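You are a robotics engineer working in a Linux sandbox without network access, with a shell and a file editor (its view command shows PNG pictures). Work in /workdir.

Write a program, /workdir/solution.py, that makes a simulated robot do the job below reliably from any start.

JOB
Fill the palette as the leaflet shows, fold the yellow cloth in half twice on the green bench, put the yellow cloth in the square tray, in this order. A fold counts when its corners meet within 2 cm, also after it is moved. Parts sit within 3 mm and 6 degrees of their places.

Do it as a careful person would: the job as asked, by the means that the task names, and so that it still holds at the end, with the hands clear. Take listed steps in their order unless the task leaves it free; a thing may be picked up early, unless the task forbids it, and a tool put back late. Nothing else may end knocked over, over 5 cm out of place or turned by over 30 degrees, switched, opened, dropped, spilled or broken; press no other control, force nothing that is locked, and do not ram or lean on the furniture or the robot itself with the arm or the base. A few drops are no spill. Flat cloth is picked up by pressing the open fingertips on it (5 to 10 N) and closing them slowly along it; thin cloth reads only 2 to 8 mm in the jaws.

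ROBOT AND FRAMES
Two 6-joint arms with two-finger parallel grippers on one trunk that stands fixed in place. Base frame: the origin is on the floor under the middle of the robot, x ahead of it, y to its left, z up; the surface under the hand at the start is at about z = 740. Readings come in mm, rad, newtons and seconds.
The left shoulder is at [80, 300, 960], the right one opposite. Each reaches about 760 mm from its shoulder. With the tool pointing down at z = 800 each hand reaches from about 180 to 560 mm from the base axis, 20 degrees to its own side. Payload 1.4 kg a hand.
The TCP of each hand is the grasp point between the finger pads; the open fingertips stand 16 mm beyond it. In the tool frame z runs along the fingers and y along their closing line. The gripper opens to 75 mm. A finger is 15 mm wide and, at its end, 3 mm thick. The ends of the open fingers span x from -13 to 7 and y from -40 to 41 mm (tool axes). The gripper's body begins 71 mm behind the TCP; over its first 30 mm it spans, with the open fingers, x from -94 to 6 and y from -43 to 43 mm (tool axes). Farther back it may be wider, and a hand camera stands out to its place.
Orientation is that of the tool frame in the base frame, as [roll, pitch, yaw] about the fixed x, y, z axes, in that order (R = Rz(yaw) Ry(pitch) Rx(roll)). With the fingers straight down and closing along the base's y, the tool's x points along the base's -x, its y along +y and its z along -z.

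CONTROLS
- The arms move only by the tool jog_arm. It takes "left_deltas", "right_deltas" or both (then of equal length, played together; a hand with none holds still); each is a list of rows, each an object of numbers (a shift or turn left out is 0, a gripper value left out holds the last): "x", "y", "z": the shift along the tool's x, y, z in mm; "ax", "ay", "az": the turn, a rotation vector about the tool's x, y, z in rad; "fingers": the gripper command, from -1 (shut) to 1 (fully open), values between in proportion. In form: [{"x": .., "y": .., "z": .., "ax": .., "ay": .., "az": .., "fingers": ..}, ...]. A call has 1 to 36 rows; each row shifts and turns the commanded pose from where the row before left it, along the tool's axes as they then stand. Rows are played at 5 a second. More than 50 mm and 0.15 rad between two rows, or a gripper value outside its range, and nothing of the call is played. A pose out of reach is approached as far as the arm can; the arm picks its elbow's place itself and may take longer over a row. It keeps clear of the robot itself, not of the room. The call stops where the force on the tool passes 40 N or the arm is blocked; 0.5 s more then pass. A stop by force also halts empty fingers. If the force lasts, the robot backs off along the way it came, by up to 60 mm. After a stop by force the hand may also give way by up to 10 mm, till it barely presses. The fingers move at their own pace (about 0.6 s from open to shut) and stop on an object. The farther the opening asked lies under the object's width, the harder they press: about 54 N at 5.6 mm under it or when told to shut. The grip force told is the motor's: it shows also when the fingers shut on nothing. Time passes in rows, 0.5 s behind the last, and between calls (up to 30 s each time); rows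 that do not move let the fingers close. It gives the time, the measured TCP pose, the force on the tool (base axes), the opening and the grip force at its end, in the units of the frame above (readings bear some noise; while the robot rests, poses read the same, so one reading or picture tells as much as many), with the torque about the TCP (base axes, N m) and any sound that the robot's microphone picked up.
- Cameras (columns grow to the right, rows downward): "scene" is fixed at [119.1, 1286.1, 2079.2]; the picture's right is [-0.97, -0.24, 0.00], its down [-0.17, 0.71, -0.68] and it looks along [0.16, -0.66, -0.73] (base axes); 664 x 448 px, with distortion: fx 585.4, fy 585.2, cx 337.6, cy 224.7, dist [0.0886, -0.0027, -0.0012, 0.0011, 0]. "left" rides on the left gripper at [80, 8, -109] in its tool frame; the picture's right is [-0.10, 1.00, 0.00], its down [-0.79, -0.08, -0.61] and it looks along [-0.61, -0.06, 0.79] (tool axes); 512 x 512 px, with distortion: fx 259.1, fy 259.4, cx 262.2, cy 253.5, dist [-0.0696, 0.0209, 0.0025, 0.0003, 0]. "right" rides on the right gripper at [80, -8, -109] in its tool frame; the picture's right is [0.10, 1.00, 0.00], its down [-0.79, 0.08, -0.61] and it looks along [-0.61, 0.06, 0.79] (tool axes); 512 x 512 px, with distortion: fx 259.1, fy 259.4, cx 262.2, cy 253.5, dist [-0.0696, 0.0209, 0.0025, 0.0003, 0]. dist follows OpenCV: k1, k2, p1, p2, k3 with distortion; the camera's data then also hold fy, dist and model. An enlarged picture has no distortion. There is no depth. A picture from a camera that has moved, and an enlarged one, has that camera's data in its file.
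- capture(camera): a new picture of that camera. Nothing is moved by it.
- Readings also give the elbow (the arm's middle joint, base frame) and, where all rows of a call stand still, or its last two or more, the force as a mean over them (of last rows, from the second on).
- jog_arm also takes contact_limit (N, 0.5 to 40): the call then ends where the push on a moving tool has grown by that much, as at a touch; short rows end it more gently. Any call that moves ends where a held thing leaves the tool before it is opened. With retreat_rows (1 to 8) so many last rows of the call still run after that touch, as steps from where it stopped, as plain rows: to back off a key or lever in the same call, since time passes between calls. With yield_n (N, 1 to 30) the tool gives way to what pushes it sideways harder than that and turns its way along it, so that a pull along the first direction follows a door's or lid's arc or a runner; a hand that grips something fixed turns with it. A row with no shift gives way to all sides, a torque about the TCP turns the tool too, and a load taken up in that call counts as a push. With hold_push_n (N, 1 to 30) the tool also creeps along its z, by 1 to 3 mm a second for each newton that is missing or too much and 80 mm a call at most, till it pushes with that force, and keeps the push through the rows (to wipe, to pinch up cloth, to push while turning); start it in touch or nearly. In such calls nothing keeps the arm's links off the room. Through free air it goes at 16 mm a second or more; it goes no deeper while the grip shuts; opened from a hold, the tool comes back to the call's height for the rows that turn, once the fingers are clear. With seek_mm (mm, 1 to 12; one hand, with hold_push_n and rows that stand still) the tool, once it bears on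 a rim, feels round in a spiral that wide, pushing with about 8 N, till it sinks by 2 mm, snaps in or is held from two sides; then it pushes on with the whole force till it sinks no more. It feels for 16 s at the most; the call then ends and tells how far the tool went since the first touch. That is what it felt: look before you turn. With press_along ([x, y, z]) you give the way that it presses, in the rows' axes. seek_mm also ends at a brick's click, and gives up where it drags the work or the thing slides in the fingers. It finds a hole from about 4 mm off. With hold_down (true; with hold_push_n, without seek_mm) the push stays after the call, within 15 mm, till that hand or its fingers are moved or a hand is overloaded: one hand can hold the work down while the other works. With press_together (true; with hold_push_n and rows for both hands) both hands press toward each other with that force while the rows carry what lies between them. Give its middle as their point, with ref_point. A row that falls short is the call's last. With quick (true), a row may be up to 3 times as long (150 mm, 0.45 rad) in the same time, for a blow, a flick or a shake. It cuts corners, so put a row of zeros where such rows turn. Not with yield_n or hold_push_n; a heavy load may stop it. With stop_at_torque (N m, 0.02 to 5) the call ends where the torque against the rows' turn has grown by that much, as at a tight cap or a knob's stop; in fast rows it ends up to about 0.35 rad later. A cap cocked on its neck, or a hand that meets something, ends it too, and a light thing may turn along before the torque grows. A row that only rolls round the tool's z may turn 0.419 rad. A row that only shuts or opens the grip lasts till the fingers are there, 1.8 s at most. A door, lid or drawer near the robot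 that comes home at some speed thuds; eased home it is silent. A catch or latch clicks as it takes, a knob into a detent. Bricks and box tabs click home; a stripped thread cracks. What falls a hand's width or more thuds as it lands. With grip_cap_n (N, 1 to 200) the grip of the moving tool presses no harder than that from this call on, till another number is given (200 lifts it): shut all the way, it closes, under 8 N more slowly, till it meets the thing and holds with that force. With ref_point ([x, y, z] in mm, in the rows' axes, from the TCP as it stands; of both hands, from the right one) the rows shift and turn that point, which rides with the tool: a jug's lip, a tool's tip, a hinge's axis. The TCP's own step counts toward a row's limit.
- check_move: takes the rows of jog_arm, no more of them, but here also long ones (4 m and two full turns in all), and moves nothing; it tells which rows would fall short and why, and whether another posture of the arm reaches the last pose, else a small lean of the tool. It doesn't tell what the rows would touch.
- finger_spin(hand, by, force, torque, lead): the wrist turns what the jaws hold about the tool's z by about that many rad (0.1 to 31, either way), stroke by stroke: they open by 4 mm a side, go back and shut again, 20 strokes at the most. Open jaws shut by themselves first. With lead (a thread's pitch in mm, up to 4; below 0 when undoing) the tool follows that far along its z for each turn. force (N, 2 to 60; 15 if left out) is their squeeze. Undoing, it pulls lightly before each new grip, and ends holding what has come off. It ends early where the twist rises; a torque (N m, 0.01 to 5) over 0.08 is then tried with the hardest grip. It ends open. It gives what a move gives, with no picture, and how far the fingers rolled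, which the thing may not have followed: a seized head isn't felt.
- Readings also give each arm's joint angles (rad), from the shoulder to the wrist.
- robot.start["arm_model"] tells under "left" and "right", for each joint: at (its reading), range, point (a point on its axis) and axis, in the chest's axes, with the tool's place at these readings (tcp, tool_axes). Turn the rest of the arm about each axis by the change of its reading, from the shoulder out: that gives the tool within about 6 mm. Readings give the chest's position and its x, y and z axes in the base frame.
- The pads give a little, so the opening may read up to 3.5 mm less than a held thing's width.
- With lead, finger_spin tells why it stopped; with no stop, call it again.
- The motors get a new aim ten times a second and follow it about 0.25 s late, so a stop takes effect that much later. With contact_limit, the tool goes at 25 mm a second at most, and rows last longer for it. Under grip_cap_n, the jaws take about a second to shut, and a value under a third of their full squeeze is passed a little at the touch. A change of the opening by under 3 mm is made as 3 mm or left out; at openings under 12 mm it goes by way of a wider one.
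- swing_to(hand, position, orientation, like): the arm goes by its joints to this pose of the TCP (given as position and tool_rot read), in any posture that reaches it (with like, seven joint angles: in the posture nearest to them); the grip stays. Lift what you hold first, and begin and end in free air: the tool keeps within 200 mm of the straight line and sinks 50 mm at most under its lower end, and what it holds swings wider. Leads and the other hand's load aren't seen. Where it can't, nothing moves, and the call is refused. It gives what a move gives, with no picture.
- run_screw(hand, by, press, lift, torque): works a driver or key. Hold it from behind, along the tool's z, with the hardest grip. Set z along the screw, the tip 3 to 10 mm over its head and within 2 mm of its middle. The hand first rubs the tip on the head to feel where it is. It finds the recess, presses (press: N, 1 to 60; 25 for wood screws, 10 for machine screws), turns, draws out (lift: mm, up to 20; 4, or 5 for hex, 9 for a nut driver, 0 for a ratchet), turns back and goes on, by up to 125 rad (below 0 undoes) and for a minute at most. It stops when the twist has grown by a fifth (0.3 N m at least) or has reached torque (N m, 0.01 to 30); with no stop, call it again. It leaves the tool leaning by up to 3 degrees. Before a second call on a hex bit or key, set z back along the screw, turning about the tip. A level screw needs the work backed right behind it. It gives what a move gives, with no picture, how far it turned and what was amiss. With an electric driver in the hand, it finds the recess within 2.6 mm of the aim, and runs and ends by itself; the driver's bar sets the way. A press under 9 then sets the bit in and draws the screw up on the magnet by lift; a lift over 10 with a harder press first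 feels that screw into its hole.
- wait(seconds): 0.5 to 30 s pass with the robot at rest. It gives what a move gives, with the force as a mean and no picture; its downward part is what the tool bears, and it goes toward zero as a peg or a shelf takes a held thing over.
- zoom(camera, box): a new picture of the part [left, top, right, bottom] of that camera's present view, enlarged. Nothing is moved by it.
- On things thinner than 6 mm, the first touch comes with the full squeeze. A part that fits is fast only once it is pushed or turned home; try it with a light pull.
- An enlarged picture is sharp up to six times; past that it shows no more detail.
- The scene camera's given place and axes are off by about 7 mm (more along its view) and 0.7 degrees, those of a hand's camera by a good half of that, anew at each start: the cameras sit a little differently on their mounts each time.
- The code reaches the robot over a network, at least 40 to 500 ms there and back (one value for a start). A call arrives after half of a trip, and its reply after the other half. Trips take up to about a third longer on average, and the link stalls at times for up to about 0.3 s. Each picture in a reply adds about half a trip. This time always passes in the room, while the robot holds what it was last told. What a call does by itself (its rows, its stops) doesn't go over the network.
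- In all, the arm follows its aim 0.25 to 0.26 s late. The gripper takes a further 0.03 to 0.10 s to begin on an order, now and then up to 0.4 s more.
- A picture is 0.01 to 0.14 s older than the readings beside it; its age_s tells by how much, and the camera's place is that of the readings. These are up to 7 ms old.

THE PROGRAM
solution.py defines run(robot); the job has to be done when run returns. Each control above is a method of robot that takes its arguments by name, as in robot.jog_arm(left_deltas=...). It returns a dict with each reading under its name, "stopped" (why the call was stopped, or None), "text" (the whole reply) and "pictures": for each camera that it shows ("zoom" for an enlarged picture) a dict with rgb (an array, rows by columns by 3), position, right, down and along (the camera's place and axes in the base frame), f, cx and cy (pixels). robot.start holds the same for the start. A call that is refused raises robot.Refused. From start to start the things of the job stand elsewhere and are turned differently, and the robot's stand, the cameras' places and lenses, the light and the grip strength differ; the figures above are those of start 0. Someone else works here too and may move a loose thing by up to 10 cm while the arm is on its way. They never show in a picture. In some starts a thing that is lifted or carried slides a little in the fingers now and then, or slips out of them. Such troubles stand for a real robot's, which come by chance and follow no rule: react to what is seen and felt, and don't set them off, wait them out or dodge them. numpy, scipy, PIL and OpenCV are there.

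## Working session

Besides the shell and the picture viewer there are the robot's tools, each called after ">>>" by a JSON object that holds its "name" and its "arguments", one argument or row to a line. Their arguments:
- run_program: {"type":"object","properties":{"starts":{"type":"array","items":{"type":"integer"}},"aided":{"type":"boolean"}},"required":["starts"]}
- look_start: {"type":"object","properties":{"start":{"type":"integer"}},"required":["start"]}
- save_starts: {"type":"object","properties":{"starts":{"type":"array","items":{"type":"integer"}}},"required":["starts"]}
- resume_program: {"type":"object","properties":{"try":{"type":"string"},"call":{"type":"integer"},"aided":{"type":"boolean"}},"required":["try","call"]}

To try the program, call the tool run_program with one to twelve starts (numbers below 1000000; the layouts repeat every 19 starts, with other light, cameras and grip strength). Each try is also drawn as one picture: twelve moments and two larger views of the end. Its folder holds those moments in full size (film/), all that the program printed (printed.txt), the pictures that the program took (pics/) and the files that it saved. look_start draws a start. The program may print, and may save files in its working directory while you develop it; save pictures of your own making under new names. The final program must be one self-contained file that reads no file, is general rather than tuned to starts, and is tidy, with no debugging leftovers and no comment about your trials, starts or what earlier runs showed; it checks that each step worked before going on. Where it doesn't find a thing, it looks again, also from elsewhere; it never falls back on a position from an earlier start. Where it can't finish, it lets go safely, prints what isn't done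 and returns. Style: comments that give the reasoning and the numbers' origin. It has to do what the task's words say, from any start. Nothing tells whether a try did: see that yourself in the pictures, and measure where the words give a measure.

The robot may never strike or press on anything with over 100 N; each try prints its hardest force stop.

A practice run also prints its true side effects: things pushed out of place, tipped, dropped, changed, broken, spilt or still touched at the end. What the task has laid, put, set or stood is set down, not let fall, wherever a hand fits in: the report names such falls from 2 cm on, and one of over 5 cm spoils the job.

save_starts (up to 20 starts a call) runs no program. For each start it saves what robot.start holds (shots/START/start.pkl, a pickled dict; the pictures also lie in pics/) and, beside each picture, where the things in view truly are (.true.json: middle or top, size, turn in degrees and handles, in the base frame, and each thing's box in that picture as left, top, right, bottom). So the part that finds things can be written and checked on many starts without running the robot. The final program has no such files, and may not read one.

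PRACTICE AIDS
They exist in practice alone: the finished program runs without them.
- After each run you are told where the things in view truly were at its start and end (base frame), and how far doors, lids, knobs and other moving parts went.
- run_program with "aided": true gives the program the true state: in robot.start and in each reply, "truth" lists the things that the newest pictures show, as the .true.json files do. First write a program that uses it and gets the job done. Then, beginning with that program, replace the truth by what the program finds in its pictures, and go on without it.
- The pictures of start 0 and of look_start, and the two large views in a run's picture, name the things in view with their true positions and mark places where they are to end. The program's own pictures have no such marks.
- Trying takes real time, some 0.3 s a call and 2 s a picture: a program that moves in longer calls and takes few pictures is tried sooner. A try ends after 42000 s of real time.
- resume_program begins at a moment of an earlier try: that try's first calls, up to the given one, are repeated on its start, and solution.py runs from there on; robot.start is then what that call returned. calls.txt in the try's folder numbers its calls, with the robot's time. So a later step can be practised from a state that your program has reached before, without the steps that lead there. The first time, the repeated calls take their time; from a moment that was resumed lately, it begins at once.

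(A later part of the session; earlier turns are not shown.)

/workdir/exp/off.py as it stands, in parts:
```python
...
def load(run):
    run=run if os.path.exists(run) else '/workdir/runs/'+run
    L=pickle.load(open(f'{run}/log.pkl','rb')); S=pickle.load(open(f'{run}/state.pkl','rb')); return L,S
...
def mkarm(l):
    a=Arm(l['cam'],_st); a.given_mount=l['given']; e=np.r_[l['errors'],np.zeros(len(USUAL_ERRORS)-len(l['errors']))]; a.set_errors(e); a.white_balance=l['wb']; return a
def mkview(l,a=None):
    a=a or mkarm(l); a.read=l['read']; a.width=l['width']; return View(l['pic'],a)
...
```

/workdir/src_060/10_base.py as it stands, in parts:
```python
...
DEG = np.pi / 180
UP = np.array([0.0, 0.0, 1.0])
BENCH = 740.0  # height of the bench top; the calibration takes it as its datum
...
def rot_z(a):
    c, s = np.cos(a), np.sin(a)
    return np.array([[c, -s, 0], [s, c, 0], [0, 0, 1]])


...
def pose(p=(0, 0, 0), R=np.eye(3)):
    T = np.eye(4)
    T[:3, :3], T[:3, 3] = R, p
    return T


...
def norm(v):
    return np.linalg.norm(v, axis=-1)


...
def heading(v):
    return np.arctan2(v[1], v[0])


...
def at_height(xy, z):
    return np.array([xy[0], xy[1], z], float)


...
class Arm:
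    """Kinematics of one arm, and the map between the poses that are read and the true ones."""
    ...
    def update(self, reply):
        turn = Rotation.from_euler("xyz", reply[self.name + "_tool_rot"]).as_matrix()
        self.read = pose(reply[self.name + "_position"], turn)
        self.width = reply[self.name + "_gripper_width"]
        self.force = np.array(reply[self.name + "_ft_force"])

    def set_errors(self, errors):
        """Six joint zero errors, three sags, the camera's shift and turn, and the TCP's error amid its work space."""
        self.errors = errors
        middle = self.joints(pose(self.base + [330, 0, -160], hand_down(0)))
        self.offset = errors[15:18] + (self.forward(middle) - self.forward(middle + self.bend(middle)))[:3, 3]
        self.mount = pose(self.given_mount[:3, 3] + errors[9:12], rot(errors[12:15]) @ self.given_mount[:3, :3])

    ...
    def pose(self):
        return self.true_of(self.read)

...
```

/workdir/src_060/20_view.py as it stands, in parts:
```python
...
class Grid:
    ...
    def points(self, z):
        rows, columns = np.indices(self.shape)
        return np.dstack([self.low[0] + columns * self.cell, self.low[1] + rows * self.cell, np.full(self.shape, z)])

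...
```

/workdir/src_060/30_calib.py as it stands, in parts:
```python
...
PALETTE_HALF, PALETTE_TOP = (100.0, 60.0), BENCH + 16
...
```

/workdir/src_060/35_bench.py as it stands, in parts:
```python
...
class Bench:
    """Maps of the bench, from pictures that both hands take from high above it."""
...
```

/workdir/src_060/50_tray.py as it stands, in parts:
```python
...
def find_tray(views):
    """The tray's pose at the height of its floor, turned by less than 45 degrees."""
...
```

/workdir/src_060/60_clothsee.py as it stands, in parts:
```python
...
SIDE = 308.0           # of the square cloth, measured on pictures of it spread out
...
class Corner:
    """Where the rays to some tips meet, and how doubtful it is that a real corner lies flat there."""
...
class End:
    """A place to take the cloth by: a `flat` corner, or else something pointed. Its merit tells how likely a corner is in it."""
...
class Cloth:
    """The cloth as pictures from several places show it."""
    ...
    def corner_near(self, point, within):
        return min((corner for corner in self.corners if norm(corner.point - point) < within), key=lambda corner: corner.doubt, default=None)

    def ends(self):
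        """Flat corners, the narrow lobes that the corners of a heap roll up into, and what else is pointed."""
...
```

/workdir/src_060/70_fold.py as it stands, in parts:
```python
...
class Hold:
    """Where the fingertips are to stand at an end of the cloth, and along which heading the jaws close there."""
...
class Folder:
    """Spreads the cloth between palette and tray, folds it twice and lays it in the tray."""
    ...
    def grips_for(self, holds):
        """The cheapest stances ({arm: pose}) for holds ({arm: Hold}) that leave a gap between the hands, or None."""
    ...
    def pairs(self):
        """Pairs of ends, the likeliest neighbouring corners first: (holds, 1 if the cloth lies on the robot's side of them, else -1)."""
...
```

```bash
cd /workdir; sed -n 1,140p src/60_clothsee.py; cat src/90_run.py; cat src/50_tray.py
```

```text
# ------------------------------------------------------------------ seeing the cloth

SIDE = 308.0           # of the square cloth, measured on pictures of it spread out
CLOTH_TOP = BENCH + 1.5


class Tip:
    """A point of the cloth's outline in one picture, as it would lie if it were flat on the bench."""

    def __init__(self, view, one, other):
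        """`one` and `other` are the outline's points on its two sides, from the tip outward."""
        lines = []
        for side in (one[3:], other[3:]):
            middle = side.mean(0)
            along = np.linalg.svd(side - middle)[2][0]
            lines.append((middle, along * np.sign(along @ (side[-1] - side[0]))))
        (a, self.first), (b, self.second) = lines
        meet = a + self.first * np.linalg.lstsq(np.column_stack([self.first, -self.second]), b - a, rcond=None)[0][0]
        self.blunt = norm(meet - one[0])
        self.bent = max(np.std(np.cross(side - middle, along)[:, 2]) for side, (middle, along) in zip((one[3:], other[3:]), lines))
        self.point = meet if self.blunt < 3 else one[0]
        self.inward = unit(self.first + self.second)
        self.angle = np.arccos(np.clip(self.first @ self.second, -1, 1))
        self.view = view
        # A real corner that lies flat is square, straight to 0.25 mm and sharp to 1.5 mm; the end of a fold is rounder.
        self.doubt = (abs(self.angle - np.pi / 2) / (35 * DEG) + max(0, self.bent - 0.25) / 0.5 + max(0, self.blunt - 1.5) / 1.5)


def tips_in(view, reach=22):
    """The pointed parts of the cloth's outline, each judged by `reach` mm on both sides."""
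    yellow = cv2.morphologyEx(materials(view)[2].astype(np.uint8), cv2.MORPH_OPEN, np.ones((2, 2), np.uint8))
    clear = cv2.erode(view.clear_of_hand().astype(np.uint8), np.ones((5, 5), np.uint8), borderValue=0)
    tips = []
    for contour in cv2.findContours(yellow, cv2.RETR_EXTERNAL, cv2.CHAIN_APPROX_NONE)[0]:
        if cv2.contourArea(contour) < 1000:
            continue
        pixels = ndimage.gaussian_filter1d(contour[:, 0].astype(float), 1.0, axis=0, mode="wrap")
        points = view.on_plane(pixels, CLOTH_TOP)
        run = np.r_[0, np.cumsum(norm(np.diff(points, axis=0)))]
        steps = np.arange(0, run[-1], 1.0)
        free = np.interp(steps, run, sample(clear, pixels)) > 0.99
        points = np.column_stack([np.interp(steps, run, column) for column in points.T])
        sense = np.sign(np.cross(points, np.roll(points, -1, axis=0))[:, 2].sum())
        turn = 0
        for span in (reach // 3, reach):
            back, ahead = points - np.roll(points, span, axis=0), np.roll(points, -span, axis=0) - points
            turn = turn + sense * np.arctan2(np.cross(back, ahead)[:, 2], (back * ahead).sum(1)) / 2
        peaks = (turn == ndimage.maximum_filter1d(turn, reach, mode="wrap")) & (turn > 45 * DEG)
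        for index in np.flatnonzero(peaks & ndimage.minimum_filter1d(free, reach + 1, mode="wrap")):
            sides = [(index + way * np.arange(reach)) % len(points) for way in (-1, 1)]
            tips.append(Tip(view, *(points[side[free[side]]] for side in sides)))
    return tips


def crossing(sightings):
    """Where the rays (view, point on the bench) meet, and by how much they miss that place."""
    across = [np.eye(3) - np.outer(ray, ray) for ray in (unit(point - view.pose[:3, 3]) for view, point in sightings)]
    points = [point for _, point in sightings]
    lowest = 0.003 * np.outer(UP, UP)  # a lone ray ends on the bench
    meet = np.linalg.solve(sum(across) + lowest, sum(A @ point for A, point in zip(across, points)) + lowest @ points[0])
    return meet, max(norm(A @ (meet - point)) for A, point in zip(across, points))


class Corner:
    """Where the rays to some tips meet, and how doubtful it is that a real corner lies flat there."""

    def __init__(self, tips):
        self.point, self.miss = crossing([(tip.view, tip.point) for tip in tips])
        self.height = self.point[2] - CLOTH_TOP
        self.inward = unit(sum(tip.inward for tip in tips))
        lone = len({tip.view.arm for tip in tips}) == 1
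        self.doubt = np.median([tip.doubt for tip in tips]) + max(0, self.height - 6) / 15 + 0.7 * lone
        self.point[2] = BENCH


class End:
    """A place to take the cloth by: a `flat` corner, or else something pointed. Its merit tells how likely a corner is in it."""

    def __init__(self, point, inward, merit, flat=False, height=0.0):
        self.point, self.inward, self.merit, self.flat, self.height = point, inward, merit, flat, max(height, 0)


class Cloth:
    """The cloth as pictures from several places show it."""

    grid = Grid((100, -600), (800, 600), 2.0)

    def __init__(self, views):
        grid = self.grid
        yellow, other = np.zeros((2,) + grid.shape)
        for view in views:
            mask = ndimage.binary_fill_holes(materials(view)[2])
            yellow += view.from_above(mask, grid, CLOTH_TOP)
            other += view.from_above(view.clear_of_hand(4) & ~mask, grid, CLOTH_TOP)
        self.mask = ndimage.binary_fill_holes(largest_part(ndimage.binary_opening(yellow > other + 0.4, iterations=2)))
        self.points = grid.points(BENCH)[self.mask]
        self.area = len(self.points) * grid.cell ** 2
        if self.area < 4000:
            raise Disturbed("the cloth is nowhere to be seen")
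        self.middle = self.points.mean(0)
        self.whole = (yellow + other)[ndimage.binary_dilation(self.mask, iterations=2)].min() > 0.3
        to_cloth = depth_inside(~self.mask, grid.cell)
        tips = sorted((tip for view in views for tip in tips_in(view) if grid.sample(to_cloth, tip.point[None])[0] < 25), key=lambda tip: tip.doubt)
        self.corners = []
        while tips:
            same = [tips.pop(0)]
            for tip in sorted(tips, key=lambda tip: norm(tip.point - same[0].point)):
                joined = Corner(same + [tip])
                if all(tip.view is not each.view for each in same) and tip.inward @ same[0].inward > 0.6 and joined.miss < 5 and -12 < joined.height < 50:
                    same.append(tip)
                    tips.remove(tip)
            if all(norm(Corner(same).point - corner.point) > 12 for corner in self.corners):
                self.corners.append(Corner(same))

    def frame(self):
        """The corners of the smallest rectangle round the cloth: near right, far right, far left, near left."""
        box = np.array([at_height(xy, BENCH) for xy in cv2.boxPoints(cv2.minAreaRect(self.points[:, :2].astype(np.float32)))])
        return np.array(sorted(box, key=lambda corner: heading(corner - box.mean(0))))

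    def axes(self):
        """The directions of the frame's sides: to the left, and away from the robot."""
        frame = self.frame()
        way = unit(frame[2] + frame[3] - frame[0] - frame[1])
        return way, np.cross(way, UP)

    def lies_as(self, length, width):
        """Whether the outline fills a rectangle of about that size; the round of a fold adds some millimetres."""
        frame = self.frame()
        sides = np.sort(norm(frame[:2] - frame[1:3]))
        return np.abs(sides - [width + 5, length + 5]).max() < 25 and self.area > 0.8 * sides.prod()

    def corner_near(self, point, within):
        return min((corner for corner in self.corners if norm(corner.point - point) < within), key=lambda corner: corner.doubt, default=None)

    def ends(self):
        """Flat corners, the narrow lobes that the corners of a heap roll up into, and what else is pointed."""
        grid, places, ends = self.grid, self.grid.points(BENCH), []
        # A disc of 30 mm radius that is moved about in the outline gets within 13 mm of a square corner.


# ------------------------------------------------------------------ the job

def do_job(rig, to_do):
    """Takes the steps in their order, and strikes each off the list once it is seen to be done."""
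    filler = Filler(rig, calibrate(rig))
    filler.fill()
    to_do.remove("fill the palette")

    # Where the palette's end lies in the cloth's place, it is pushed aside for the while.
    home = filler.palette[1, 3]
    end = apply(filler.palette, PALETTE_CORNERS)[:, 1].min()
    filler.slide_palette(home + max(0, RIGHTMOST + SIDE / 2 + ROOM + 4 - end))
    folder = Folder(rig, filler.palette)
    try:
        folder.fold_into_tray()
        to_do.remove("fold the cloth twice")
        to_do.remove("put the cloth in the tray")
        print(f"The cloth lies in the tray; its corners are seen {folder.gap:.0f} mm apart.")
    finally:
        TAG[0] = 'home'  #dev
        if folder.tray_home is not None:
            folder.move_tray(folder.tray_home, 20, 0.2)
        filler.slide_palette(home)
        to_do.remove("put tray and palette back")

    # The cloth may have brushed a pan out of its well.
    filler.check_palette()
    if len(filler.seated) < len(STEPS):
        to_do.append("fill the palette")
        filler.fill()
        to_do.remove("fill the palette")


def run(robot):
    rig = Rig(robot)
    to_do = ["fill the palette", "fold the cloth twice", "put the cloth in the tray", "put tray and palette back"]
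    try:
        do_job(rig, to_do)
    except (GiveUp, Disturbed, robot.Refused) as error:
        trouble(error)  #dev
        print(f"Stopped: {error}. Not done: {', '.join(to_do) or 'the last check'}.")
    for arm in rig.arms:
        rig.fingers([arm], max(arm.opening, 30))
        step_aside(rig, arm, 50)


# ------------------------------------------------------------------ the tray

TRAY_HALF, TRAY_WALL = 110.0, 6.0
TRAY_FLOOR, TRAY_TOP = BENCH + 5, BENCH + 30


def find_tray(views):
    """The tray's pose at the height of its floor, turned by less than 45 degrees."""
    def shape(x, y):
        out = np.maximum(abs(x), abs(y)) - TRAY_HALF
        band, around = (out > -18) & (out < 0), (out >= 0) & (out < 18)
        return band / band.sum() - around / around.sum()

    # Upright walls stand where the pictures show wood both at their foot and at their top.
    grid = Bench.grid
    wood, other = np.zeros((2,) + grid.shape)
    for view in views:
        green, wooden, _ = materials(view)
        wood += view.from_above(wooden, grid, TRAY_TOP)
        other += np.maximum(view.from_above(green, grid, BENCH), view.from_above(green, grid, TRAY_TOP))
    score, T = match_shape(np.clip(wood, 0, 1) * np.clip(1 - other, 0, 1), grid, shape, 185, np.arange(-45, 45, 1.5) * DEG)
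    if score < 0.55:
        raise Disturbed("the tray is nowhere to be seen")
    return shifted(T, UP * TRAY_FLOOR)


def slide_tray(rig, bench, tray, goal):
    """Takes the tray by its right wall, and slides it along the bench to another pose: sideways first, then in or out."""
    arm = rig.right
    wall = at_height(apply(tray, [0, TRAY_WALL / 2 - TRAY_HALF, 0]), TRAY_TOP - 14)
    moves = [T @ inverse(tray) for T in (shifted(goal, [tray[0, 3] - goal[0, 3], 0, 0]), goal)]
    ways = [(cost, T) for cost, T in stances(bench, arm, wall, heading(tray[:3, 1]))
            if all(bench.allows(arm, move @ T, BENCH + 25, 0.04) for move in moves)]
    if not ways:
        raise Disturbed("the hand can't get at the tray")
    T = min(ways, key=lambda way: way[0])[1]
    rig.move(arm, above(arm), above(arm, BENCH + 90, T), shifted(T, UP * 30), opening=26)
    rig.settle({arm: shifted(T, UP * 30)}, 2, 2)
    rig.move(arm, T, step=10)
    rig.fingers([arm], 0)
    held = 2 < arm.width < 10
    if held:
        rig.move(arm, *[move @ T for move in moves], step=15)
        rig.settle({arm: moves[-1] @ T}, 4, 2)
    rig.fingers([arm], 22)
    rig.move(arm, shifted(arm.pose, UP * 30), above(arm), step=25)
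    if not held:
        raise Disturbed("the jaws didn't close on the tray")
```

```bash
cd /workdir; cat exp/off.py; cat exp/t9.py; sed -n 1,134p src/35_bench.py
```

```text
"offline helpers"
import sys,glob,os
sys.path.insert(0,'/workdir/exp'); from sheet import sheet
for f in sorted(glob.glob('/workdir/src/[1-8]*.py')): exec(compile(open(f).read(),f,'exec'))
import pickle,time
np.set_printoptions(precision=1,suppress=True,linewidth=200)
def load(run):
    run=run if os.path.exists(run) else '/workdir/runs/'+run
    L=pickle.load(open(f'{run}/log.pkl','rb')); S=pickle.load(open(f'{run}/state.pkl','rb')); return L,S
_st=pickle.load(open('/workdir/shots/0/start.pkl','rb'))
def mkarm(l):
    a=Arm(l['cam'],_st); a.given_mount=l['given']; e=np.r_[l['errors'],np.zeros(len(USUAL_ERRORS)-len(l['errors']))]; a.set_errors(e); a.white_balance=l['wb']; return a
def mkview(l,a=None):
    a=a or mkarm(l); a.read=l['read']; a.width=l['width']; return View(l['pic'],a)
def bgr(v): return np.ascontiguousarray(v.colour.clip(0,255).astype('u1')[:,:,::-1])
def truth_pose(t): return pose(t['centre'],rot_z(t['yaw']*DEG))
"kinematic dry run of main(): t9.py START"
import sys,os,re; sys.path.insert(0,'/workdir/exp'); from fake import *
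for n in map(int,sys.argv[1:]):
    os.makedirs(f'/tmp/f/099_start{n}',exist_ok=True); os.chdir(f'/tmp/f/099_start{n}'); os.system('rm -f *')
    G={}; exec(compile(open('/workdir/solution.py').read(),'solution.py','exec'),G); globals().update({k:v for k,v in G.items() if k not in('G','n')})
    fk=Fake(n,G); rig,pal=setup(fk); fk.rig=rig; LIMIT[:]=[900,100,1e5]
    L=pickle.load(open(f'/workdir/runs/053_start{n}/log.pkl','rb'))
    def mk(l):
        a=getattr(rig,l['cam']); r,w=a.read,a.width; a.read=l['read']; a.width=l['width']; v=View(l['pic'],a); a.read,a.width=r,w; return v
    B=Bench([mk(l) for l in L[:6]],pal); G['survey']=lambda *a:B; st=G['slide_tray']
    def st2(r,b,t,g): o=fk.shut; fk.shut=6; st(r,b,t,g); fk.shut=o; G['find_tray']=lambda v:g; fk.poly=apply(g@inverse(t),fk.poly) if norm(fk.poly.mean(0)-t[:3,3])<50 else fk.poly
    G['slide_tray']=st2; G['outermost']=lambda v,p,*a:p; G['stacked_corners']=lambda v,c,o:np.array([c,c])
    def true(C): TRUTH['yellow cloth']=dict(TRUTH['yellow cloth'],own_corners=np.array(C).tolist())
    sq=lambda m,hx,hy,a=0:np.array([m+rot_z(a)@[x*hx,y*hy,0] for x,y in ((-1,-1),(1,-1),(1,1),(-1,1))])
    def after(name,g):
        f=getattr(Folder,name)
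        def h(F,*a): r=f(F,*a); g(F); return r
        setattr(Folder,name,h)
    def flat(F): fk.poly=sq(F.place,154,154); true(fk.poly); fk.shut=2.2
    def half(F): fk.poly=sq(at_height([F.hem+67,F.place[1]-5],740),78,154); true(fk.poly[[3,3,0,0]]); fk.shut=4; IDX[:]=[0,1,2,3]
    def quarter(F): fk.poly=sq(at_height([F.hem+67,F.place[1]+67],740),78,82); fk.shut=4.5; true(fk.poly[[3,3,3,3]])
    def intray(F): fk.poly=sq(F.tray[:3,3],78,82); true(fk.poly[[3,3,3,3]])
    after('plan_room',flat); after('open_up',flat); tt=Folder.take_top
    def tt2(F,*a): fk.shut=2.2; return tt(F,*a)
    Folder.take_top=tt2
    after('fold_once',half); after('fold_again',quarter); after('put_in_tray',intray)
    gaps={}
    def watch():
        g=-(sum(extents(a,a.true_of(fk.T[a.name])) for a in rig.arms)).min(); gaps[TAG[0]]=min(gaps.get(TAG[0],999),round(g))
    fk.watch=watch
    if os.environ.get('BAD'):
        q=[int(x) for x in os.environ['BAD'].split(',')]; G['stacked_corners']=lambda v,c,o:np.array([c,c+[(q.pop(0) if q else 0),0,0]])
    try: main(rig,pal)
    except BaseException as e: print('EXC',repr(e),[(x.name,x.lineno) for x in traceback.extract_tb(e.__traceback__)][1:])
    print(n,round(fk.t),gaps,' '.join(STORY).replace('\n',';')[:600]); sys.stdout.flush(); os.system(r'grep -h "TROUB\|TOP\|^room" notes.txt | cut -c1-200')


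# ------------------------------------------------------------------ the bench

# Under white light the bench has a hue of 85 to 110 degrees and a saturation near 0.18; board
# and tray have 30 to 35 and 0.4 to 0.55, the cloth 37 to 50 (60 in a glare) and 0.6 or more.
TIPS = np.array([1.0, 0.0, 16.0])  # the middle of the fingertips' ends, in tool axes


def hue_and_saturation(colour):
    hsv = cv2.cvtColor(np.asarray(colour, np.float32).reshape(-1, 1, 3), cv2.COLOR_RGB2HSV).reshape(np.shape(colour))
    return hsv[..., 0], hsv[..., 1]


def materials(view):
    """Masks of the bench's green, of wood and of the cloth's yellow."""
    hue, saturation = hue_and_saturation(blur(view.colour, 0.7))
    clear = view.clear_of_hand()
    green = (hue > 62) & (hue < 135) & (saturation > 0.085) & (saturation < 0.32)
    yellow = (hue < 64) & (saturation > np.interp(hue, [33, 38, 50], [1.0, 0.55, 0.38]))
    wood = (hue > 27) & (hue < 42) & (saturation > 0.25) & (saturation < 0.66) & ~yellow
    return green & clear, wood & clear, yellow & clear


def depth_inside(mask, cell):
    """How far (mm) each cell of a mask lies from its edge."""
    return cv2.distanceTransform(mask.astype(np.uint8), cv2.DIST_L2, cv2.DIST_MASK_PRECISE) * cell


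def largest_part(mask):
    labels, count = ndimage.label(mask)
    return labels == np.bincount(labels.ravel(), minlength=2)[1:].argmax() + 1


def on_tips(point, R):
    """The TCP pose that puts the fingertips at a point."""
    return pose(point - R @ TIPS, R)


def tips_of(T):
    return apply(T, TIPS)


class Bench:
    """Maps of the bench, from pictures that both hands take from high above it."""

    grid = Grid((100, -600), (860, 760), 3.0)

    def __init__(self, views, palette):
        self.views, grid = views, self.grid
        votes = np.zeros((5,) + grid.shape)
        for view in views:
            green, wood, yellow = materials(view)
            # At half a pan's height, a cell is free air if bench or board shows behind it.
            for index, (mask, height) in enumerate([(green, 0), (wood, 9), (yellow, 5), (green | wood, 14), (view.clear_of_hand(), 14)]):
                votes[index] += view.from_above(mask, grid, BENCH + height)
        green, self.wood, yellow, free = votes[:4] > 0.5 * np.maximum(votes[4], 1)
        self.bare = ndimage.binary_opening(votes[0] > 0.5, iterations=2)
        self.cloth = largest_part(ndimage.binary_opening(yellow, iterations=2))
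        self.to_cloth = depth_inside(~self.cloth, grid.cell)
        points = grid.points(PALETTE_TOP)
        local = apply(inverse(palette), points)
        self.palette = within(local[..., 0], local[..., 1], np.add(PALETTE_HALF, 4))
        x, y = points[..., 0], points[..., 1]
        self.near = np.percentile(np.where(green, x, np.inf).min(1)[green.any(1)], 30)
        self.right_end = np.percentile(np.where(green, y, np.inf).min(0)[green.any(0)], 30)
        # All else that stands there is either large, as the leaflet and the shelves are, or may be a pan.
        standing = ~free & ~self.palette & (self.to_cloth > 6)
        solid = depth_inside(depth_inside(~standing, grid.cell) < 7, grid.cell) > 40
        self.large = depth_inside(~solid, grid.cell) < 36
        self.small = standing & ~self.large & (x > self.near)
        self.far = ndimage.minimum_filter1d(np.where(self.large & (x > 450), x, x.max()).min(1), 11)

    def has_room(self, points):
        """Whether points are clear of what stands at the back; the leaflet leans back by 0.73 mm a mm."""
        far = np.interp(points[:, 1], self.grid.low[1] + np.arange(len(self.far)) * self.grid.cell, self.far)
        return np.all(points[:, 0] < far + 0.6 * (points[:, 2] - BENCH))

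    def allows(self, arm, T, floor=BENCH + 30, margin=0.05, opening=JAW):
        """Whether the arm reaches T, with the hand's body above `floor` and all of the hand in free room."""
        body = apply(T, hand_points(opening)[4:])
        return body[:, 2].min() > floor and hand_is_clear(arm, T, BENCH - 25, margin, opening) and self.has_room(body)


def survey(rig, palette):
    """Looks over the whole bench with both hands, near to far, and parks them."""
    views = []
    rig.move_both({arm: [above(arm)] for arm in rig.arms}, opening=JAW)
    for x, z, lean in ((250, 1020, 0.0), (380, 1000, 0.15), (460, 1020, 0.42)):
        rig.move_both({arm: [pose([x, y, z], hand_down(0, lean))] for arm, y in zip(rig.arms, (330, -180))})
        views += [rig.look(arm) for arm in rig.arms]
    rig.move(rig.right, parked(rig.right))
    return Bench(views, palette)


def above(arm, height=BENCH + 130, T=None):
    """A pose, or the present one, raised till the fingertips are at a height; far out it also draws back."""
    low = arm.goal if T is None else T
    T = shifted(low, UP * max(0, height - tips_of(low)[2]))
    while arm.slack(T) < 0.02 and norm(T[:2, 3] - arm.base[:2]) > 300:
        T = shifted(T, -5 * level(heading(T[:3, 3] - arm.base)))
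    return T if arm.slack(T) >= 0 else arm.within_reach(low)


def draw_back(rig):
    """Raises both hands, and takes those that are near the middle out toward their own sides."""
    rig.move_both({arm: [above(arm, BENCH + 100)] for arm in rig.arms})
    rig.move_both({arm: [above(arm, BENCH + 130, shifted(arm.goal, [0, arm.side * max(0, 200 - arm.side * arm.goal[1, 3]), 0]))] for arm in rig.arms})


def step_aside(rig, arm, by):
    """After a mishap: lifts a hand off what it is at and takes it toward its own side, as far as it gets."""
    arm.aim = arm.read
    for shift in ([0, arm.side * 8, 45], [0, arm.side * by, 30]):
        rig.play({arm: [arm.within_reach(shifted(arm.pose, shift))]}, step=25)


def hover(rig, bench, arm, point, distance, turn=0.0):
    """Brings a hand's camera to look at a point from as steeply above as it gets; tells whether it could."""
    outward = heading(point - arm.base)
    for lean in np.arange(0, 0.9, 0.08):
        for yaw in (turn, turn + 0.9, turn - 0.9, 1.7, -1.7):
            T = camera_on(arm, hand_down(outward + yaw, lean, outward), point, distance, (0, -0.55))
            if tips_of(T)[2] > BENCH + 70 and bench.allows(arm, T, BENCH + 90, 0.08):
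                rig.move(arm, above(arm, min(tips_of(T)[2], BENCH + 100)), T)
                return True
    return False


def leaning(arm, tips, yaw, margin=0.08):
    """The fingertips at a point, the hand turned to `yaw` and leant outward no more than the reach needs."""
    for lean in np.arange(0, 1.5, 0.05):
        T = on_tips(tips, hand_down(yaw, lean, heading(tips - arm.base)))
        if arm.slack(T) > margin:
```

```bash
cd /workdir; cat > exp/pa.py <<'E'
"caches the spreading states of runs: pa.py RUN"
exec(open('/workdir/exp/off.py').read())
import re,ast
os.makedirs('/workdir/v/states',exist_ok=True)
for r in sorted(glob.glob(f'/workdir/runs/{int(sys.argv[1]):03d}_*'))[int(sys.argv[2])::2]:
    L,S=load(r); notes=open(r+'/notes.txt').read(); out=[]
    tr=[l.split(' ',3) for l in open(r+'/trace.txt')]
    tr=[(int(t[0]),[ast.literal_eval(x) for x in re.findall(r'\[[^\[\]]*\]',t[3])[:2]],[float(x) for x in t[3].split(']')[2].split()[:2]]) for t in tr if t[1] and t[3].startswith('[')]
    sv=[int(x) for x in re.findall(r'^tray .* log (\d+)',notes,re.M)]; cache={}
    for m in re.finditer(r'^SEEN \[\[.*\n  area ([0-9.]+).* call (\d+) log (\d+) t',notes,re.M):
        n,call=int(m[3]),int(m[2]); k=max(x for x in sv if x<=n)
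        if k not in cache:
            vs=[mkview(l) for l in L[k-6:k]]; t=L[k-1]['truth']['china palette']; pal=pose(at_height(t['centre'],PALETTE_TOP),rot_z(t['yaw']*DEG))
            B=Bench(vs,pal); cache[k]=(dict(far=B.far,near=B.near),find_tray(vs),pal)
        A={l['cam']:mkarm(l) for l in L[n-4:n]}; c=Cloth([mkview(l,A[l['cam']]) for l in L[n-4:n]])
        rel=[b for a,b in zip(tr,tr[1:]) if b[0]<call and max(a[2])<12 and min(b[2])>20]
        out.append(dict(name=os.path.basename(r)[:3]+'_'+r.split('start')[-1]+':%d'%n,bench=cache[k][0],tray=cache[k][1],pal=cache[k][2],mask=np.packbits(c.mask),
            corners=[dict(c_.__dict__) for c_ in c.corners],errors={a:A[a].errors for a in A},true=np.array(L[n-1]['truth']['yellow cloth']['own_corners']),used=rel[-1][1] if rel and call-rel[-1][0]<16 else []))
    pickle.dump(out,open('/workdir/v/states/'+os.path.basename(r)+'.pkl','wb')); print(r,len(out))
E
time (python3 exp/pa.py 60 0 & python3 exp/pa.py 60 1; wait)
```

```text
/workdir/runs/060_start10 11
/workdir/runs/060_start19 8
/workdir/runs/060_start21 4
/workdir/runs/060_start28 7
/workdir/runs/060_start44 12
/workdir/runs/060_start6 10
/workdir/runs/060_start14 11
/workdir/runs/060_start2 14
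/workdir/runs/060_start25 9
/workdir/runs/060_start38 5
/workdir/runs/060_start47 8
/workdir/runs/060_start9 6
real	0m19.686s
user	0m35.827s
sys	0m2.542s
```

```bash
cd /workdir; for r in 56 59 58 53; do (timeout 200 python3 exp/pa.py $r 0 & timeout 200 python3 exp/pa.py $r 1; wait) 2>&1 | tail -30 | awk '{printf "%s ", $NF}'; echo; done
cat > exp/pb.py <<'E'
"choice of pairs on the cached states: pb.py pattern [names]"
exec(open('/workdir/exp/off.py').read())
def note(*a): pass
class R_: pass
def state(s):
    rig=R_(); rig.left,rig.right=rig.arms=[Arm(n,_st) for n in('left','right')]
    for a in rig.arms: a.set_errors(s['errors'][a.name])
    F=Folder(rig,s['pal']); F.bench=Bench.__new__(Bench); F.bench.__dict__.update(s['bench']); F.tray=s['tray']
    c=F.cloth=Cloth.__new__(Cloth); c.mask=np.unpackbits(s['mask'])[:np.prod(c.grid.shape)].reshape(c.grid.shape)>0; c.points=c.grid.points(BENCH)[c.mask]; c.area=len(c.points)*4; c.middle=c.points.mean(0); c.corners=[]
    for k in s['corners']: o=Corner.__new__(Corner); o.__dict__.update(k); c.corners.append(o)
    F.used=[at_height(np.array(u),BENCH+30) for u in s['used']]; return F
def label(s,holds):
    T=s['true']; o=[]
    for h in holds.values():
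        d=norm(T[:,:2]-h.end.point[:2]); i=np.argsort(d); o.append((int(i[0]),round(d[i[0]]),d[i[1]]<42))
    good=(o[0][0]-o[1][0])%2==1 and max(o[0][1],o[1][1])<40
    return good+0*(not(o[0][2] or o[1][2])),' '.join('%d%s%s:%d'%(i,'F' if h.end.flat else 'n','D'*int(dd),d) for (i,d,dd),h in zip(o,holds.values()))
S=[s for f in sorted(glob.glob('/workdir/v/states/'+sys.argv[1])) for s in pickle.load(open(f,'rb'))]
if __name__=='__main__':
  for s in S:
    if len(sys.argv)>2 and s['name'] not in sys.argv[2:]: continue
    F=state(s)
    if F.cloth.area>0.58*SIDE**2 or not s['used']: continue
    print(s['name'],'%.2f'%(F.cloth.area/SIDE**2),end=' | ')
    for holds,way in F.pairs()[:5]:
        g,t=label(s,holds); ok=F.grips_for(holds) is not None; print(t,'%+d'%way,'GOOD'*int(g),'' if ok else 'x',end=' | ')
        if ok and g: break
    print()
E
time python3 exp/pb.py '060*'
```

```text
0 16 3 0 9 24 0 3 24 29 4 3 
2 2 2 2 2 2 2 2 3 2 2 2 
2 2 2 2 2 2 2 2 2 2 2 2 
14 7 14 2 9 11 13 12 9 8 7 12 
060_10:44 0.37 | 0F:2 1F:29 -1 GOOD  | 
060_14:56 0.38 | 0nD:13 2n:61 +1   | 1F:1 2n:61 -1  x | 0nD:13 1F:1 -1 GOOD  | 
060_14:62 0.40 | 3FD:15 1F:2 -1   | 0n:37 1F:2 -1 GOOD  | 
060_19:59 0.52 | 0F:26 2F:63 +1   | 3F:2 2F:63 -1  x | 1F:100 2F:63 +1  x | 0F:26 3F:2 -1 GOOD x | 0F:26 1F:100 +1  x | 
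060_19:84 0.36 | 0n:9 3F:3 +1 GOOD  | 
060_2:72 0.46 | 1F:2 2F:4 -1 GOOD x | 3n:126 2F:4 +1  x | 0n:18 1F:2 -1 GOOD  | 
060_2:83 0.38 | 3F:84 2n:51 +1  x | 0n:19 3F:84 +1  x | 0n:41 3F:84 +1  x | 3F:84 2n:3 +1  x | 0n:19 2n:51 +1   | 
060_2:112 0.43 | 0n:9 3n:30 -1 GOOD  | 
060_25:82 0.49 | 3F:3 2F:84 -1  x | 1n:54 2F:84 +1   | 0n:19 3F:3 -1 GOOD x | 1n:96 2F:84 -1   | 1n:96 3F:3 -1  x | 
060_28:53 0.56 | 0n:9 2F:6 +1  x | 0n:9 3F:2 -1 GOOD  | 
060_44:126 0.31 | 1n:6 2n:6 +1 GOOD  | 
060_47:80 0.55 | 3F:3 2F:3 -1 GOOD  | 
060_47:96 0.40 | 3n:3 2n:10 -1 GOOD  | 
060_6:59 0.44 | 1F:70 2F:105 +1  x | 3F:2 2F:105 -1  x | 0n:8 1F:70 +1   | 1F:70 1F:75 +1  x | 0n:8 2F:105 +1   | 
060_6:117 0.45 | 2FD:3 3F:0 -1 GOOD  | 
real	0m3.596s
user	0m3.397s
sys	0m0.413s
```

```bash
cd /workdir; cat > exp/pc.py <<'E'
"feature table of all pairs on the cached states"
__name__='x'; import sys; part=int(sys.argv[1]); sys.argv[1]='0*'
exec(open('/workdir/exp/pb.py').read())
import copy
rows=[]
for s in S[part::2]:
    F=state(s); cloth=F.cloth; ends=cloth.ends()
    if len(ends)<2: continue
    for holds,way in F.pairs()[:14]:
        l,r=[h.end for h in holds.values()]; line=r.point-l.point; beyond=np.mean((cloth.points-l.point)@np.cross(UP,line)>0)
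        g,t=label(s,holds); ok=F.grips_for(holds) is not None; ok2=ok
        if not ok:
            for fl,fr in ((0,1),(1,0),(0,0)):
                if (fl and not l.flat) or (fr and not r.flat) or (fl==l.flat and fr==r.flat): continue
                H={F.rig.left:Hold(End(l.point,l.inward,1,bool(fl)),way*np.pi/4),F.rig.right:Hold(End(r.point,r.inward,1,bool(fr)),-way*np.pi/4)}
                if F.grips_for(H) is not None: ok2=True; break
        T=s['true']; dist=[norm(T[:,:2]-e.point[:2]).min() for e in(l,r)]
        cs=[cloth.corner_near(e.point,3) for e in(l,r)]
        rows.append(dict(name=s['name'],area=cloth.area/SIDE**2,good=bool(g),t=t,ok=ok,ok2=ok2,way=way,length=norm(line),side=min(beyond,1-beyond),head=abs(heading(line)+np.pi/2),
            merit=[l.merit,r.merit],flat=[bool(l.flat),bool(r.flat)],used=[any(norm(e.point-u)<70 for u in F.used) for e in(l,r)],dist=dist,height=[l.height,r.height],doubt=[c.doubt if c else 9 for c in cs],points=[l.point,r.point],inward=[l.inward,r.inward],fresh=bool(s['used'])))
pickle.dump(rows,open(f'/workdir/v/pairs{part}.pkl','wb')); print(len(S),len(rows))
E
time (python3 exp/pc.py 0 & python3 exp/pc.py 1; wait)
cat > exp/pd.py <<'E'
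import pickle,numpy as np,collections
R=[r for p in(0,1) for r in pickle.load(open(f'/workdir/v/pairs{p}.pkl','rb'))]
G=collections.defaultdict(list)
for r in R:
    if r['area']<0.58: G[r['name']].append(r)
first=lambda n:int(n.split(':')[1])<=min(int(k.split(':')[1]) for k in G if k.split(':')[0]==n.split(':')[0])
def score(cost,key,names):
    o=[]
    for n in names:
        c=[r for r in G[n] if r[key]]
        o.append(bool(c) and (min(c,key=cost) if cost else c[0])['good'])
    return '%d/%d'%(sum(o),len(o))
A=[n for n in G if first(n)]; B=[n for n in G if not first(n)]
if __name__=='__main__':
  for key in('ok','ok2'): print(key,score(None,key,A),score(None,key,B),'any good',sum(any(r['good'] and r[key] for r in G[n]) for n in B))
E
python3 exp/pd.py
```

```text
387 1419
387 1551
ok 55/57 49/200 any good 97
ok2 55/57 62/200 any good 116
real	3m9.997s
user	5m56.213s
sys	0m0.804s
```

```bash
cd /workdir; cat > exp/pe.py <<'E'
__name__='x'; exec(open('/workdir/exp/pd.py').read())
from scipy.optimize import minimize
# how often is an end a true corner?
E={}
for n in B:
    for r in G[n]:
        for i in(0,1): E[(n,tuple(np.round(r['points'][i])))]=(r['flat'][i],r['merit'][i],r['doubt'][i],r['height'][i],r['used'][i],r['dist'][i]<35)
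E=np.array(list(E.values()),float)
for fl in(1,0):
    for lo,hi in ((0,.3),(.3,.5),(.5,.7),(.7,1),(1,1.3),(1.3,1.49),(1.49,2)):
        m=(E[:,0]==fl)&(E[:,1]>=lo)&(E[:,1]<hi)
        if m.any(): print('flat',fl,lo,hi,m.sum(),'%.2f'%E[m,5].mean(),end=' | ')
    print()
for lo,hi in ((0,.3),(.3,.45),(.45,.6),(.6,.8),(.8,1),(1,1.3),(1.3,1.6),(1.6,2)):
    m=(E[:,0]==1)&(E[:,2]>=lo)&(E[:,2]<hi); print('doubt',lo,m.sum(),'%.2f'%E[m,5].mean(),end=' | ')
print()
for lo,hi in ((0,1),(1,3),(3,6),(6,10),(10,60)):
    m=(E[:,0]==1)&(E[:,3]>=lo)&(E[:,3]<hi); print('h',lo,m.sum(),'%.2f'%E[m,5].mean(),end=' | ')
print('used',E[E[:,4]==1,5].mean(),(E[:,4]==1).sum())
F=dict(merit=lambda r:sum(r['merit']),nflat=lambda r:sum(r['flat']),dflat=lambda r:sum(min(d,1.5) for d,f in zip(r['doubt'],r['flat']) if f),length=lambda r:min(r['length'],290)/180,long=lambda r:np.clip((r['length']-290)/40,0,2),side=lambda r:max(0,r['side']-.2),side0=lambda r:r['side'],head=lambda r:max(0,r['head']-.4),used=lambda r:sum(r['used']),used2=lambda r:all(r['used']),way=lambda r:r['way'])
def fit(keys,names):
    X=[(np.array([[F[k](r) for k in keys] for r in G[n] if r['ok2']],float),np.array([r['good'] for r in G[n] if r['ok2']])) for n in names]; X=[x for x in X if len(x[1]) and x[1].any()]
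    f=lambda w:sum(np.log(np.exp(x@w).sum())-np.log(np.exp(x@w)[g].sum()) for x,g in X)+.05*w@w
    w=minimize(f,np.zeros(len(keys))).x; cost=lambda r:-sum(a*F[k](r) for a,k in zip(w,keys))
    print(dict(zip(keys,w.round(2).tolist())),score(cost,'ok2',A),score(cost,'ok2',B),score(cost,'ok2',[n for n in B if n[:3]=='060']))
print(score(None,'ok',[n for n in B if n[:3]=='060']),score(None,'ok2',[n for n in B if n[:3]=='060']))
fit(list(F),A+B); fit(['merit','length','long','side','head','used','way'],A+B); fit(['merit','nflat','dflat','length','long','side','used2','way'],A+B);fit(['merit','nflat','dflat','length','long','side','used2','way'],B)
E
python3 exp/pe.py
```

```text
flat 1 0.5 0.7 31 0.32 | flat 1 0.7 1 113 0.37 | flat 1 1 1.3 116 0.39 | flat 1 1.3 1.49 63 0.48 | flat 1 1.49 2 118 0.75 | 
flat 0 0 0.3 120 0.29 | flat 0 0.3 0.5 289 0.26 | flat 0 0.5 0.7 62 0.61 | flat 0 0.7 1 53 0.77 | flat 0 1 1.3 43 0.79 | flat 0 1.3 1.49 15 0.73 | flat 0 1.49 2 29 0.93 | 
doubt 0 63 0.84 | doubt 0.3 26 0.62 | doubt 0.45 25 0.68 | doubt 0.6 42 0.57 | doubt 0.8 56 0.41 | doubt 1 69 0.36 | doubt 1.3 71 0.44 | doubt 1.6 89 0.30 | 
h 0 170 0.62 | h 1 37 0.62 | h 3 83 0.48 | h 6 61 0.26 | h 10 90 0.36 | used 0.48314606741573035 89
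19/53 18/53
{'merit': 2.47, 'nflat': 0.04, 'dflat': -0.97, 'length': 2.25, 'long': -3.05, 'side': -5.17, 'side0': -0.65, 'head': -0.84, 'used': -0.11, 'used2': -0.34, 'way': 0.08} 45/57 71/200 27/53
{'merit': 2.18, 'length': 2.04, 'long': -2.83, 'side': -6.88, 'head': -0.19, 'used': -0.33, 'way': 0.04} 46/57 71/200 27/53
{'merit': 2.45, 'nflat': 0.09, 'dflat': -0.97, 'length': 2.06, 'long': -2.89, 'side': -6.17, 'used2': -0.29, 'way': 0.05} 45/57 72/200 28/53
{'merit': 1.64, 'nflat': 0.33, 'dflat': -1.22, 'length': 2.11, 'long': -3.1, 'side': -3.95, 'used2': 0.0, 'way': -0.4} 26/57 75/200 26/53
```

```bash
cd /workdir; cat > exp/pf.py <<'E'
__name__='x'; exec(open('/workdir/exp/pd.py').read())
import itertools
B6=[n for n in B if n[:3]=='060']
def mk(lobe,fl,long,side,head,used,way):
    def merit(r,i):
        if r['flat'][i]: return np.interp(r['doubt'][i],*fl)
        return np.interp(r['merit'][i]*30,*lobe) if r['merit'][i]>0.5 else r['merit'][i]
    return lambda r:side*max(0,r['side']-.2)+long(r['length'])-r['length']/180+head*max(0,r['head']-.4)+used*sum(r['used'])-merit(r,0)-merit(r,1)-way*r['way']+0.15*(not r['ok'])
LO={'old':([15,45],[.5,1.5]),'new':([15,24,45],[.8,1.2,1.5])}
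FL={'old':([.6,2],[1.5,.6]),'new':([.3,1,2],[1.5,.9,.6]),'mid':([.4,1.2,2],[1.5,.9,.6])}
LG={'old':lambda l:4*(l>333),'new':lambda l:max(0,l-290)/28}
out=[]
for a,b,c,side,head,used,way in itertools.product(LO,FL,LG,(3.5,),(1.2,.6),(.9,.4),(.25,0,)):
    f=mk(LO[a],FL[b],LG[c],side,head,used,way); out.append((score(f,'ok2',A),score(f,'ok2',B),score(f,'ok2',B6),score(f,'ok',B),a,b,c,side,head,used,way))
print(out[0])
for o in sorted(out,key=lambda o:-(int(o[0].split('/')[0])*2+int(o[1].split('/')[0])+int(o[2].split('/')[0])))[:14]: print(*o)
E
python3 exp/pf.py
```

```text
('55/57', '62/200', '19/53', '49/200', 'old', 'old', 'old', 3.5, 1.2, 0.9, 0.25)
55/57 72/200 24/53 60/200 new old new 3.5 1.2 0.9 0.25
55/57 70/200 22/53 58/200 new old new 3.5 1.2 0.4 0.25
53/57 69/200 25/53 59/200 new mid new 3.5 1.2 0.9 0.25
55/57 65/200 23/53 56/200 old mid new 3.5 1.2 0.9 0.25
53/57 69/200 23/53 59/200 new old new 3.5 0.6 0.9 0.25
55/57 66/200 21/53 55/200 old old new 3.5 1.2 0.9 0.25
54/57 65/200 24/53 56/200 old new new 3.5 1.2 0.9 0.25
55/57 64/200 22/53 54/200 old mid new 3.5 1.2 0.4 0.25
55/57 65/200 21/53 53/200 new old old 3.5 1.2 0.9 0.25
53/57 67/200 23/53 57/200 new mid new 3.5 1.2 0.4 0.25
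54/57 64/200 23/53 54/200 old new new 3.5 1.2 0.4 0.25
49/57 71/200 26/53 59/200 new mid new 3.5 0.6 0.9 0.25
53/57 65/200 23/53 54/200 old mid new 3.5 0.6 0.9 0.25
53/57 67/200 21/53 54/200 new old old 3.5 0.6 0.9 0.25
```

```bash
cd /workdir; cat > exp/pg.py <<'E'
import re,glob,os,pickle,collections,numpy as np
R=[r for p in(0,1) for r in pickle.load(open(f'/workdir/v/pairs{p}.pkl','rb'))]; G=collections.defaultdict(list)
for r in R: G[r['name']].append(r)
for d in sorted(glob.glob('/workdir/runs/05[689]_*')+glob.glob('/workdir/runs/060_*')):
    t=open(d+'/notes.txt').read(); parts=re.split(r'^(?=SEEN)',t,flags=re.M)[1:]; nth=0
    for p,q in zip(parts,parts[1:]+['']):
        if not p.startswith('SEEN [['): continue
        m=re.search(r'area ([0-9.]+).* log (\d+) t',p); nth+=1
        if float(m[1])<0.58 or 'TAKE' not in p: continue
        n=os.path.basename(d)[:3]+'_'+d.split('start')[-1]+':'+m[2]
        takes=re.findall(r'^TAKE (.*)',p,re.M); kind='peel' if 'peeled' in p else 'two' 
        if kind=='two' and 'DROPPED' in p: continue
        a=re.search(r'area ([0-9.]+)',q); C=np.array(eval(re.match(r'SEEN (\[\[.*?\]\])',p)[1]))[:,:2]; C=C[np.argsort(C[:,0])]
        c=[r for r in G[n] if r['ok2']]
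        print(n,nth,m[1],kind,'FOLD' if 'DROPPED' in p else 'FAIL' if 'TROUBLE' in p else 'laid',a and a[1],C[:2].tolist(),round(np.linalg.norm(C[0]-C[1])),'pair:',c and (c[0]['t'],c[0]['way'],c[0]['good']))
E
python3 exp/pg.py
```

```text
056_64:156 5 0.72 two laid 0.79 [[242, 152], [274, 57]] 100 pair: ('0F:7 1F:27', 1, True)
056_64:162 6 0.79 peel FAIL 0.32 [[288, 196], [309, 62]] 136 pair: ('3F:3 2F:80', -1, False)
056_64:176 8 0.69 two laid 0.93 [[311, 159], [320, -106]] 265 pair: ('0n:4 1F:8', 1, True)
056_64:245 12 0.87 two laid 1.02 [[255, 165], [306, 14]] 159 pair: ('0F:9 1n:109', 1, False)
056_64:253 13 1.02 peel FAIL 0.32 [[285, -101], [293, 199]] 300 pair: ('3n:65 2F:4', -1, False)
056_64:272 15 0.73 two laid 1.03 [[275, 180], [303, -101]] 282 pair: ('3F:7 2F:6', 1, True)
056_65:354 19 0.65 peel laid 0.58 [[277, -125], [320, 151]] 279 pair: ('1F:5 2F:5', 1, True)
056_65:367 20 0.58 peel laid 0.56 [[232, -114], [333, 153]] 285 pair: ('2F:7 3F:5', 1, True)
056_69:136 3 0.64 peel FAIL 0.26 [[334, -52], [369, 125]] 180 pair: ('0F:68 1F:51', -1, False)
056_69:231 11 0.96 peel FAIL 0.32 [[222, -122], [262, 153]] 278 pair: ('2F:5 1F:5', 1, True)
056_69:254 13 0.67 peel FAIL 0.33 [[255, -111], [257, 163]] 274 pair: ('3n:20 0F:5', 1, True)
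056_69:270 15 0.66 peel FOLD 0.53 [[380, -56], [399, 213]] 270 pair: ('1n:77 0F:6', 1, False)
056_69:343 18 0.68 peel FAIL 0.31 [[234, 145], [258, -78]] 224 pair: ('1F:6 0F:108', 1, False)
056_69:358 20 0.66 peel FAIL 0.37 [[375, -146], [377, 15]] 161 pair: ('0F:73 3n:38', -1, False)
056_69:393 24 0.67 peel FAIL 0.38 [[325, 30], [335, -120]] 150 pair: ('3F:68 2n:3', -1, False)
056_69:437 28 0.75 two laid 0.74 [[238, -117], [272, 190]] 309 pair: ('3F:73 0F:4', 1, False)
056_72:139 3 0.99 two FAIL 0.98 [[254, 233], [259, -68]] 301 pair: ('0F:1 1n:21', -1, True)
056_73:108 3 0.76 peel FOLD 0.49 [[286, 171], [320, -64]] 237 pair: ('0F:2 1F:31', -1, True)
056_73:177 7 0.67 peel laid 0.71 [[274, -72], [301, 131]] 205 pair: ('0F:1 1F:3', -1, True)
056_73:195 8 0.71 two laid 1.04 [[251, 181], [270, -102]] 284 pair: ('3F:6 2F:5', 1, True)
056_77:369 21 1.01 two FAIL 0.50 [[287, 194], [303, -115]] 309 pair: ('3F:2 2F:3', -1, True)
059_9:22 2 1.03 peel FOLD None [[292, 206], [316, -92]] 299 pair: ('0F:4 1n:14', -1, True)
060_10:28 2 0.76 two FAIL 0.52 [[316, 199], [352, -89]] 290 pair: ('0F:2 1F:3', -1, True)
060_10:58 5 0.90 two laid 1.03 [[250, 204], [274, -92]] 297 pair: ('3F:8 2F:5', 1, True)
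060_10:64 6 1.03 peel FAIL 0.32 [[320, 216], [321, -86]] 302 pair: ('3F:5 2F:6', 1, True)
060_10:83 8 0.58 two laid 1.02 [[264, -147], [272, 244]] 391 pair: ('3n:6 0F:4', 1, True)
060_14:83 7 0.80 peel laid 0.54 [[299, 193], [400, 18]] 202 pair: ('3F:1 0n:85', -1, False)
060_14:115 10 0.74 peel FAIL 0.32 [[245, -70], [264, 235]] 306 pair: ('1F:2 0F:11', 1, True)
060_19:100 8 0.81 peel FOLD 0.53 [[259, -93], [315, 198]] 296 pair: ('1F:4 2F:4', -1, True)
060_2:133 14 0.69 two laid None [[390, 210], [444, -64]] 279 pair: ('0F:2 1n:32', -1, True)
060_25:102 4 0.70 peel FAIL 0.29 [[229, -85], [290, 199]] 290 pair: ('0n:17 3F:3', -1, True)
060_25:127 7 0.83 peel FAIL 0.35 [[308, 188], [363, -99]] 292 pair: ('0F:5 3F:3', -1, True)
060_28:63 4 0.86 peel FAIL 0.31 [[253, -97], [265, 208]] 305 pair: ('1F:6 2F:4', 1, True)
060_28:134 7 0.80 peel FAIL None [[323, -93], [343, 36]] 131 pair: ('0F:93 3F:2', -1, False)
060_38:86 3 0.76 peel FAIL 0.31 [[306, -97], [340, 180]] 279 pair: ('0F:3 3F:1', -1, True)
060_44:86 3 0.81 two FAIL 0.81 [[306, -74], [340, 65]] 143 pair: ('0F:84 3F:1', -1, False)
060_44:101 4 0.81 peel FAIL 0.37 [[306, -74], [340, 65]] 143 pair: ('1n:36 2F:3', 1, True)
060_44:152 10 0.80 peel laid 0.45 [[309, 169], [410, -97]] 285 pair: ('0F:2 1F:4', -1, True)
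060_6:95 7 0.74 peel FOLD 0.52 [[317, -87], [366, 201]] 292 pair: ('1F:3 0F:1', -1, True)
060_6:133 10 1.02 two laid None [[291, 173], [301, -127]] 300 pair: ('1n:7 2F:1', -1, True)
060_9:80 3 1.03 peel FAIL 0.41 [[317, 165], [362, -142]] 310 pair: ('0F:3 3F:1', -1, True)
```

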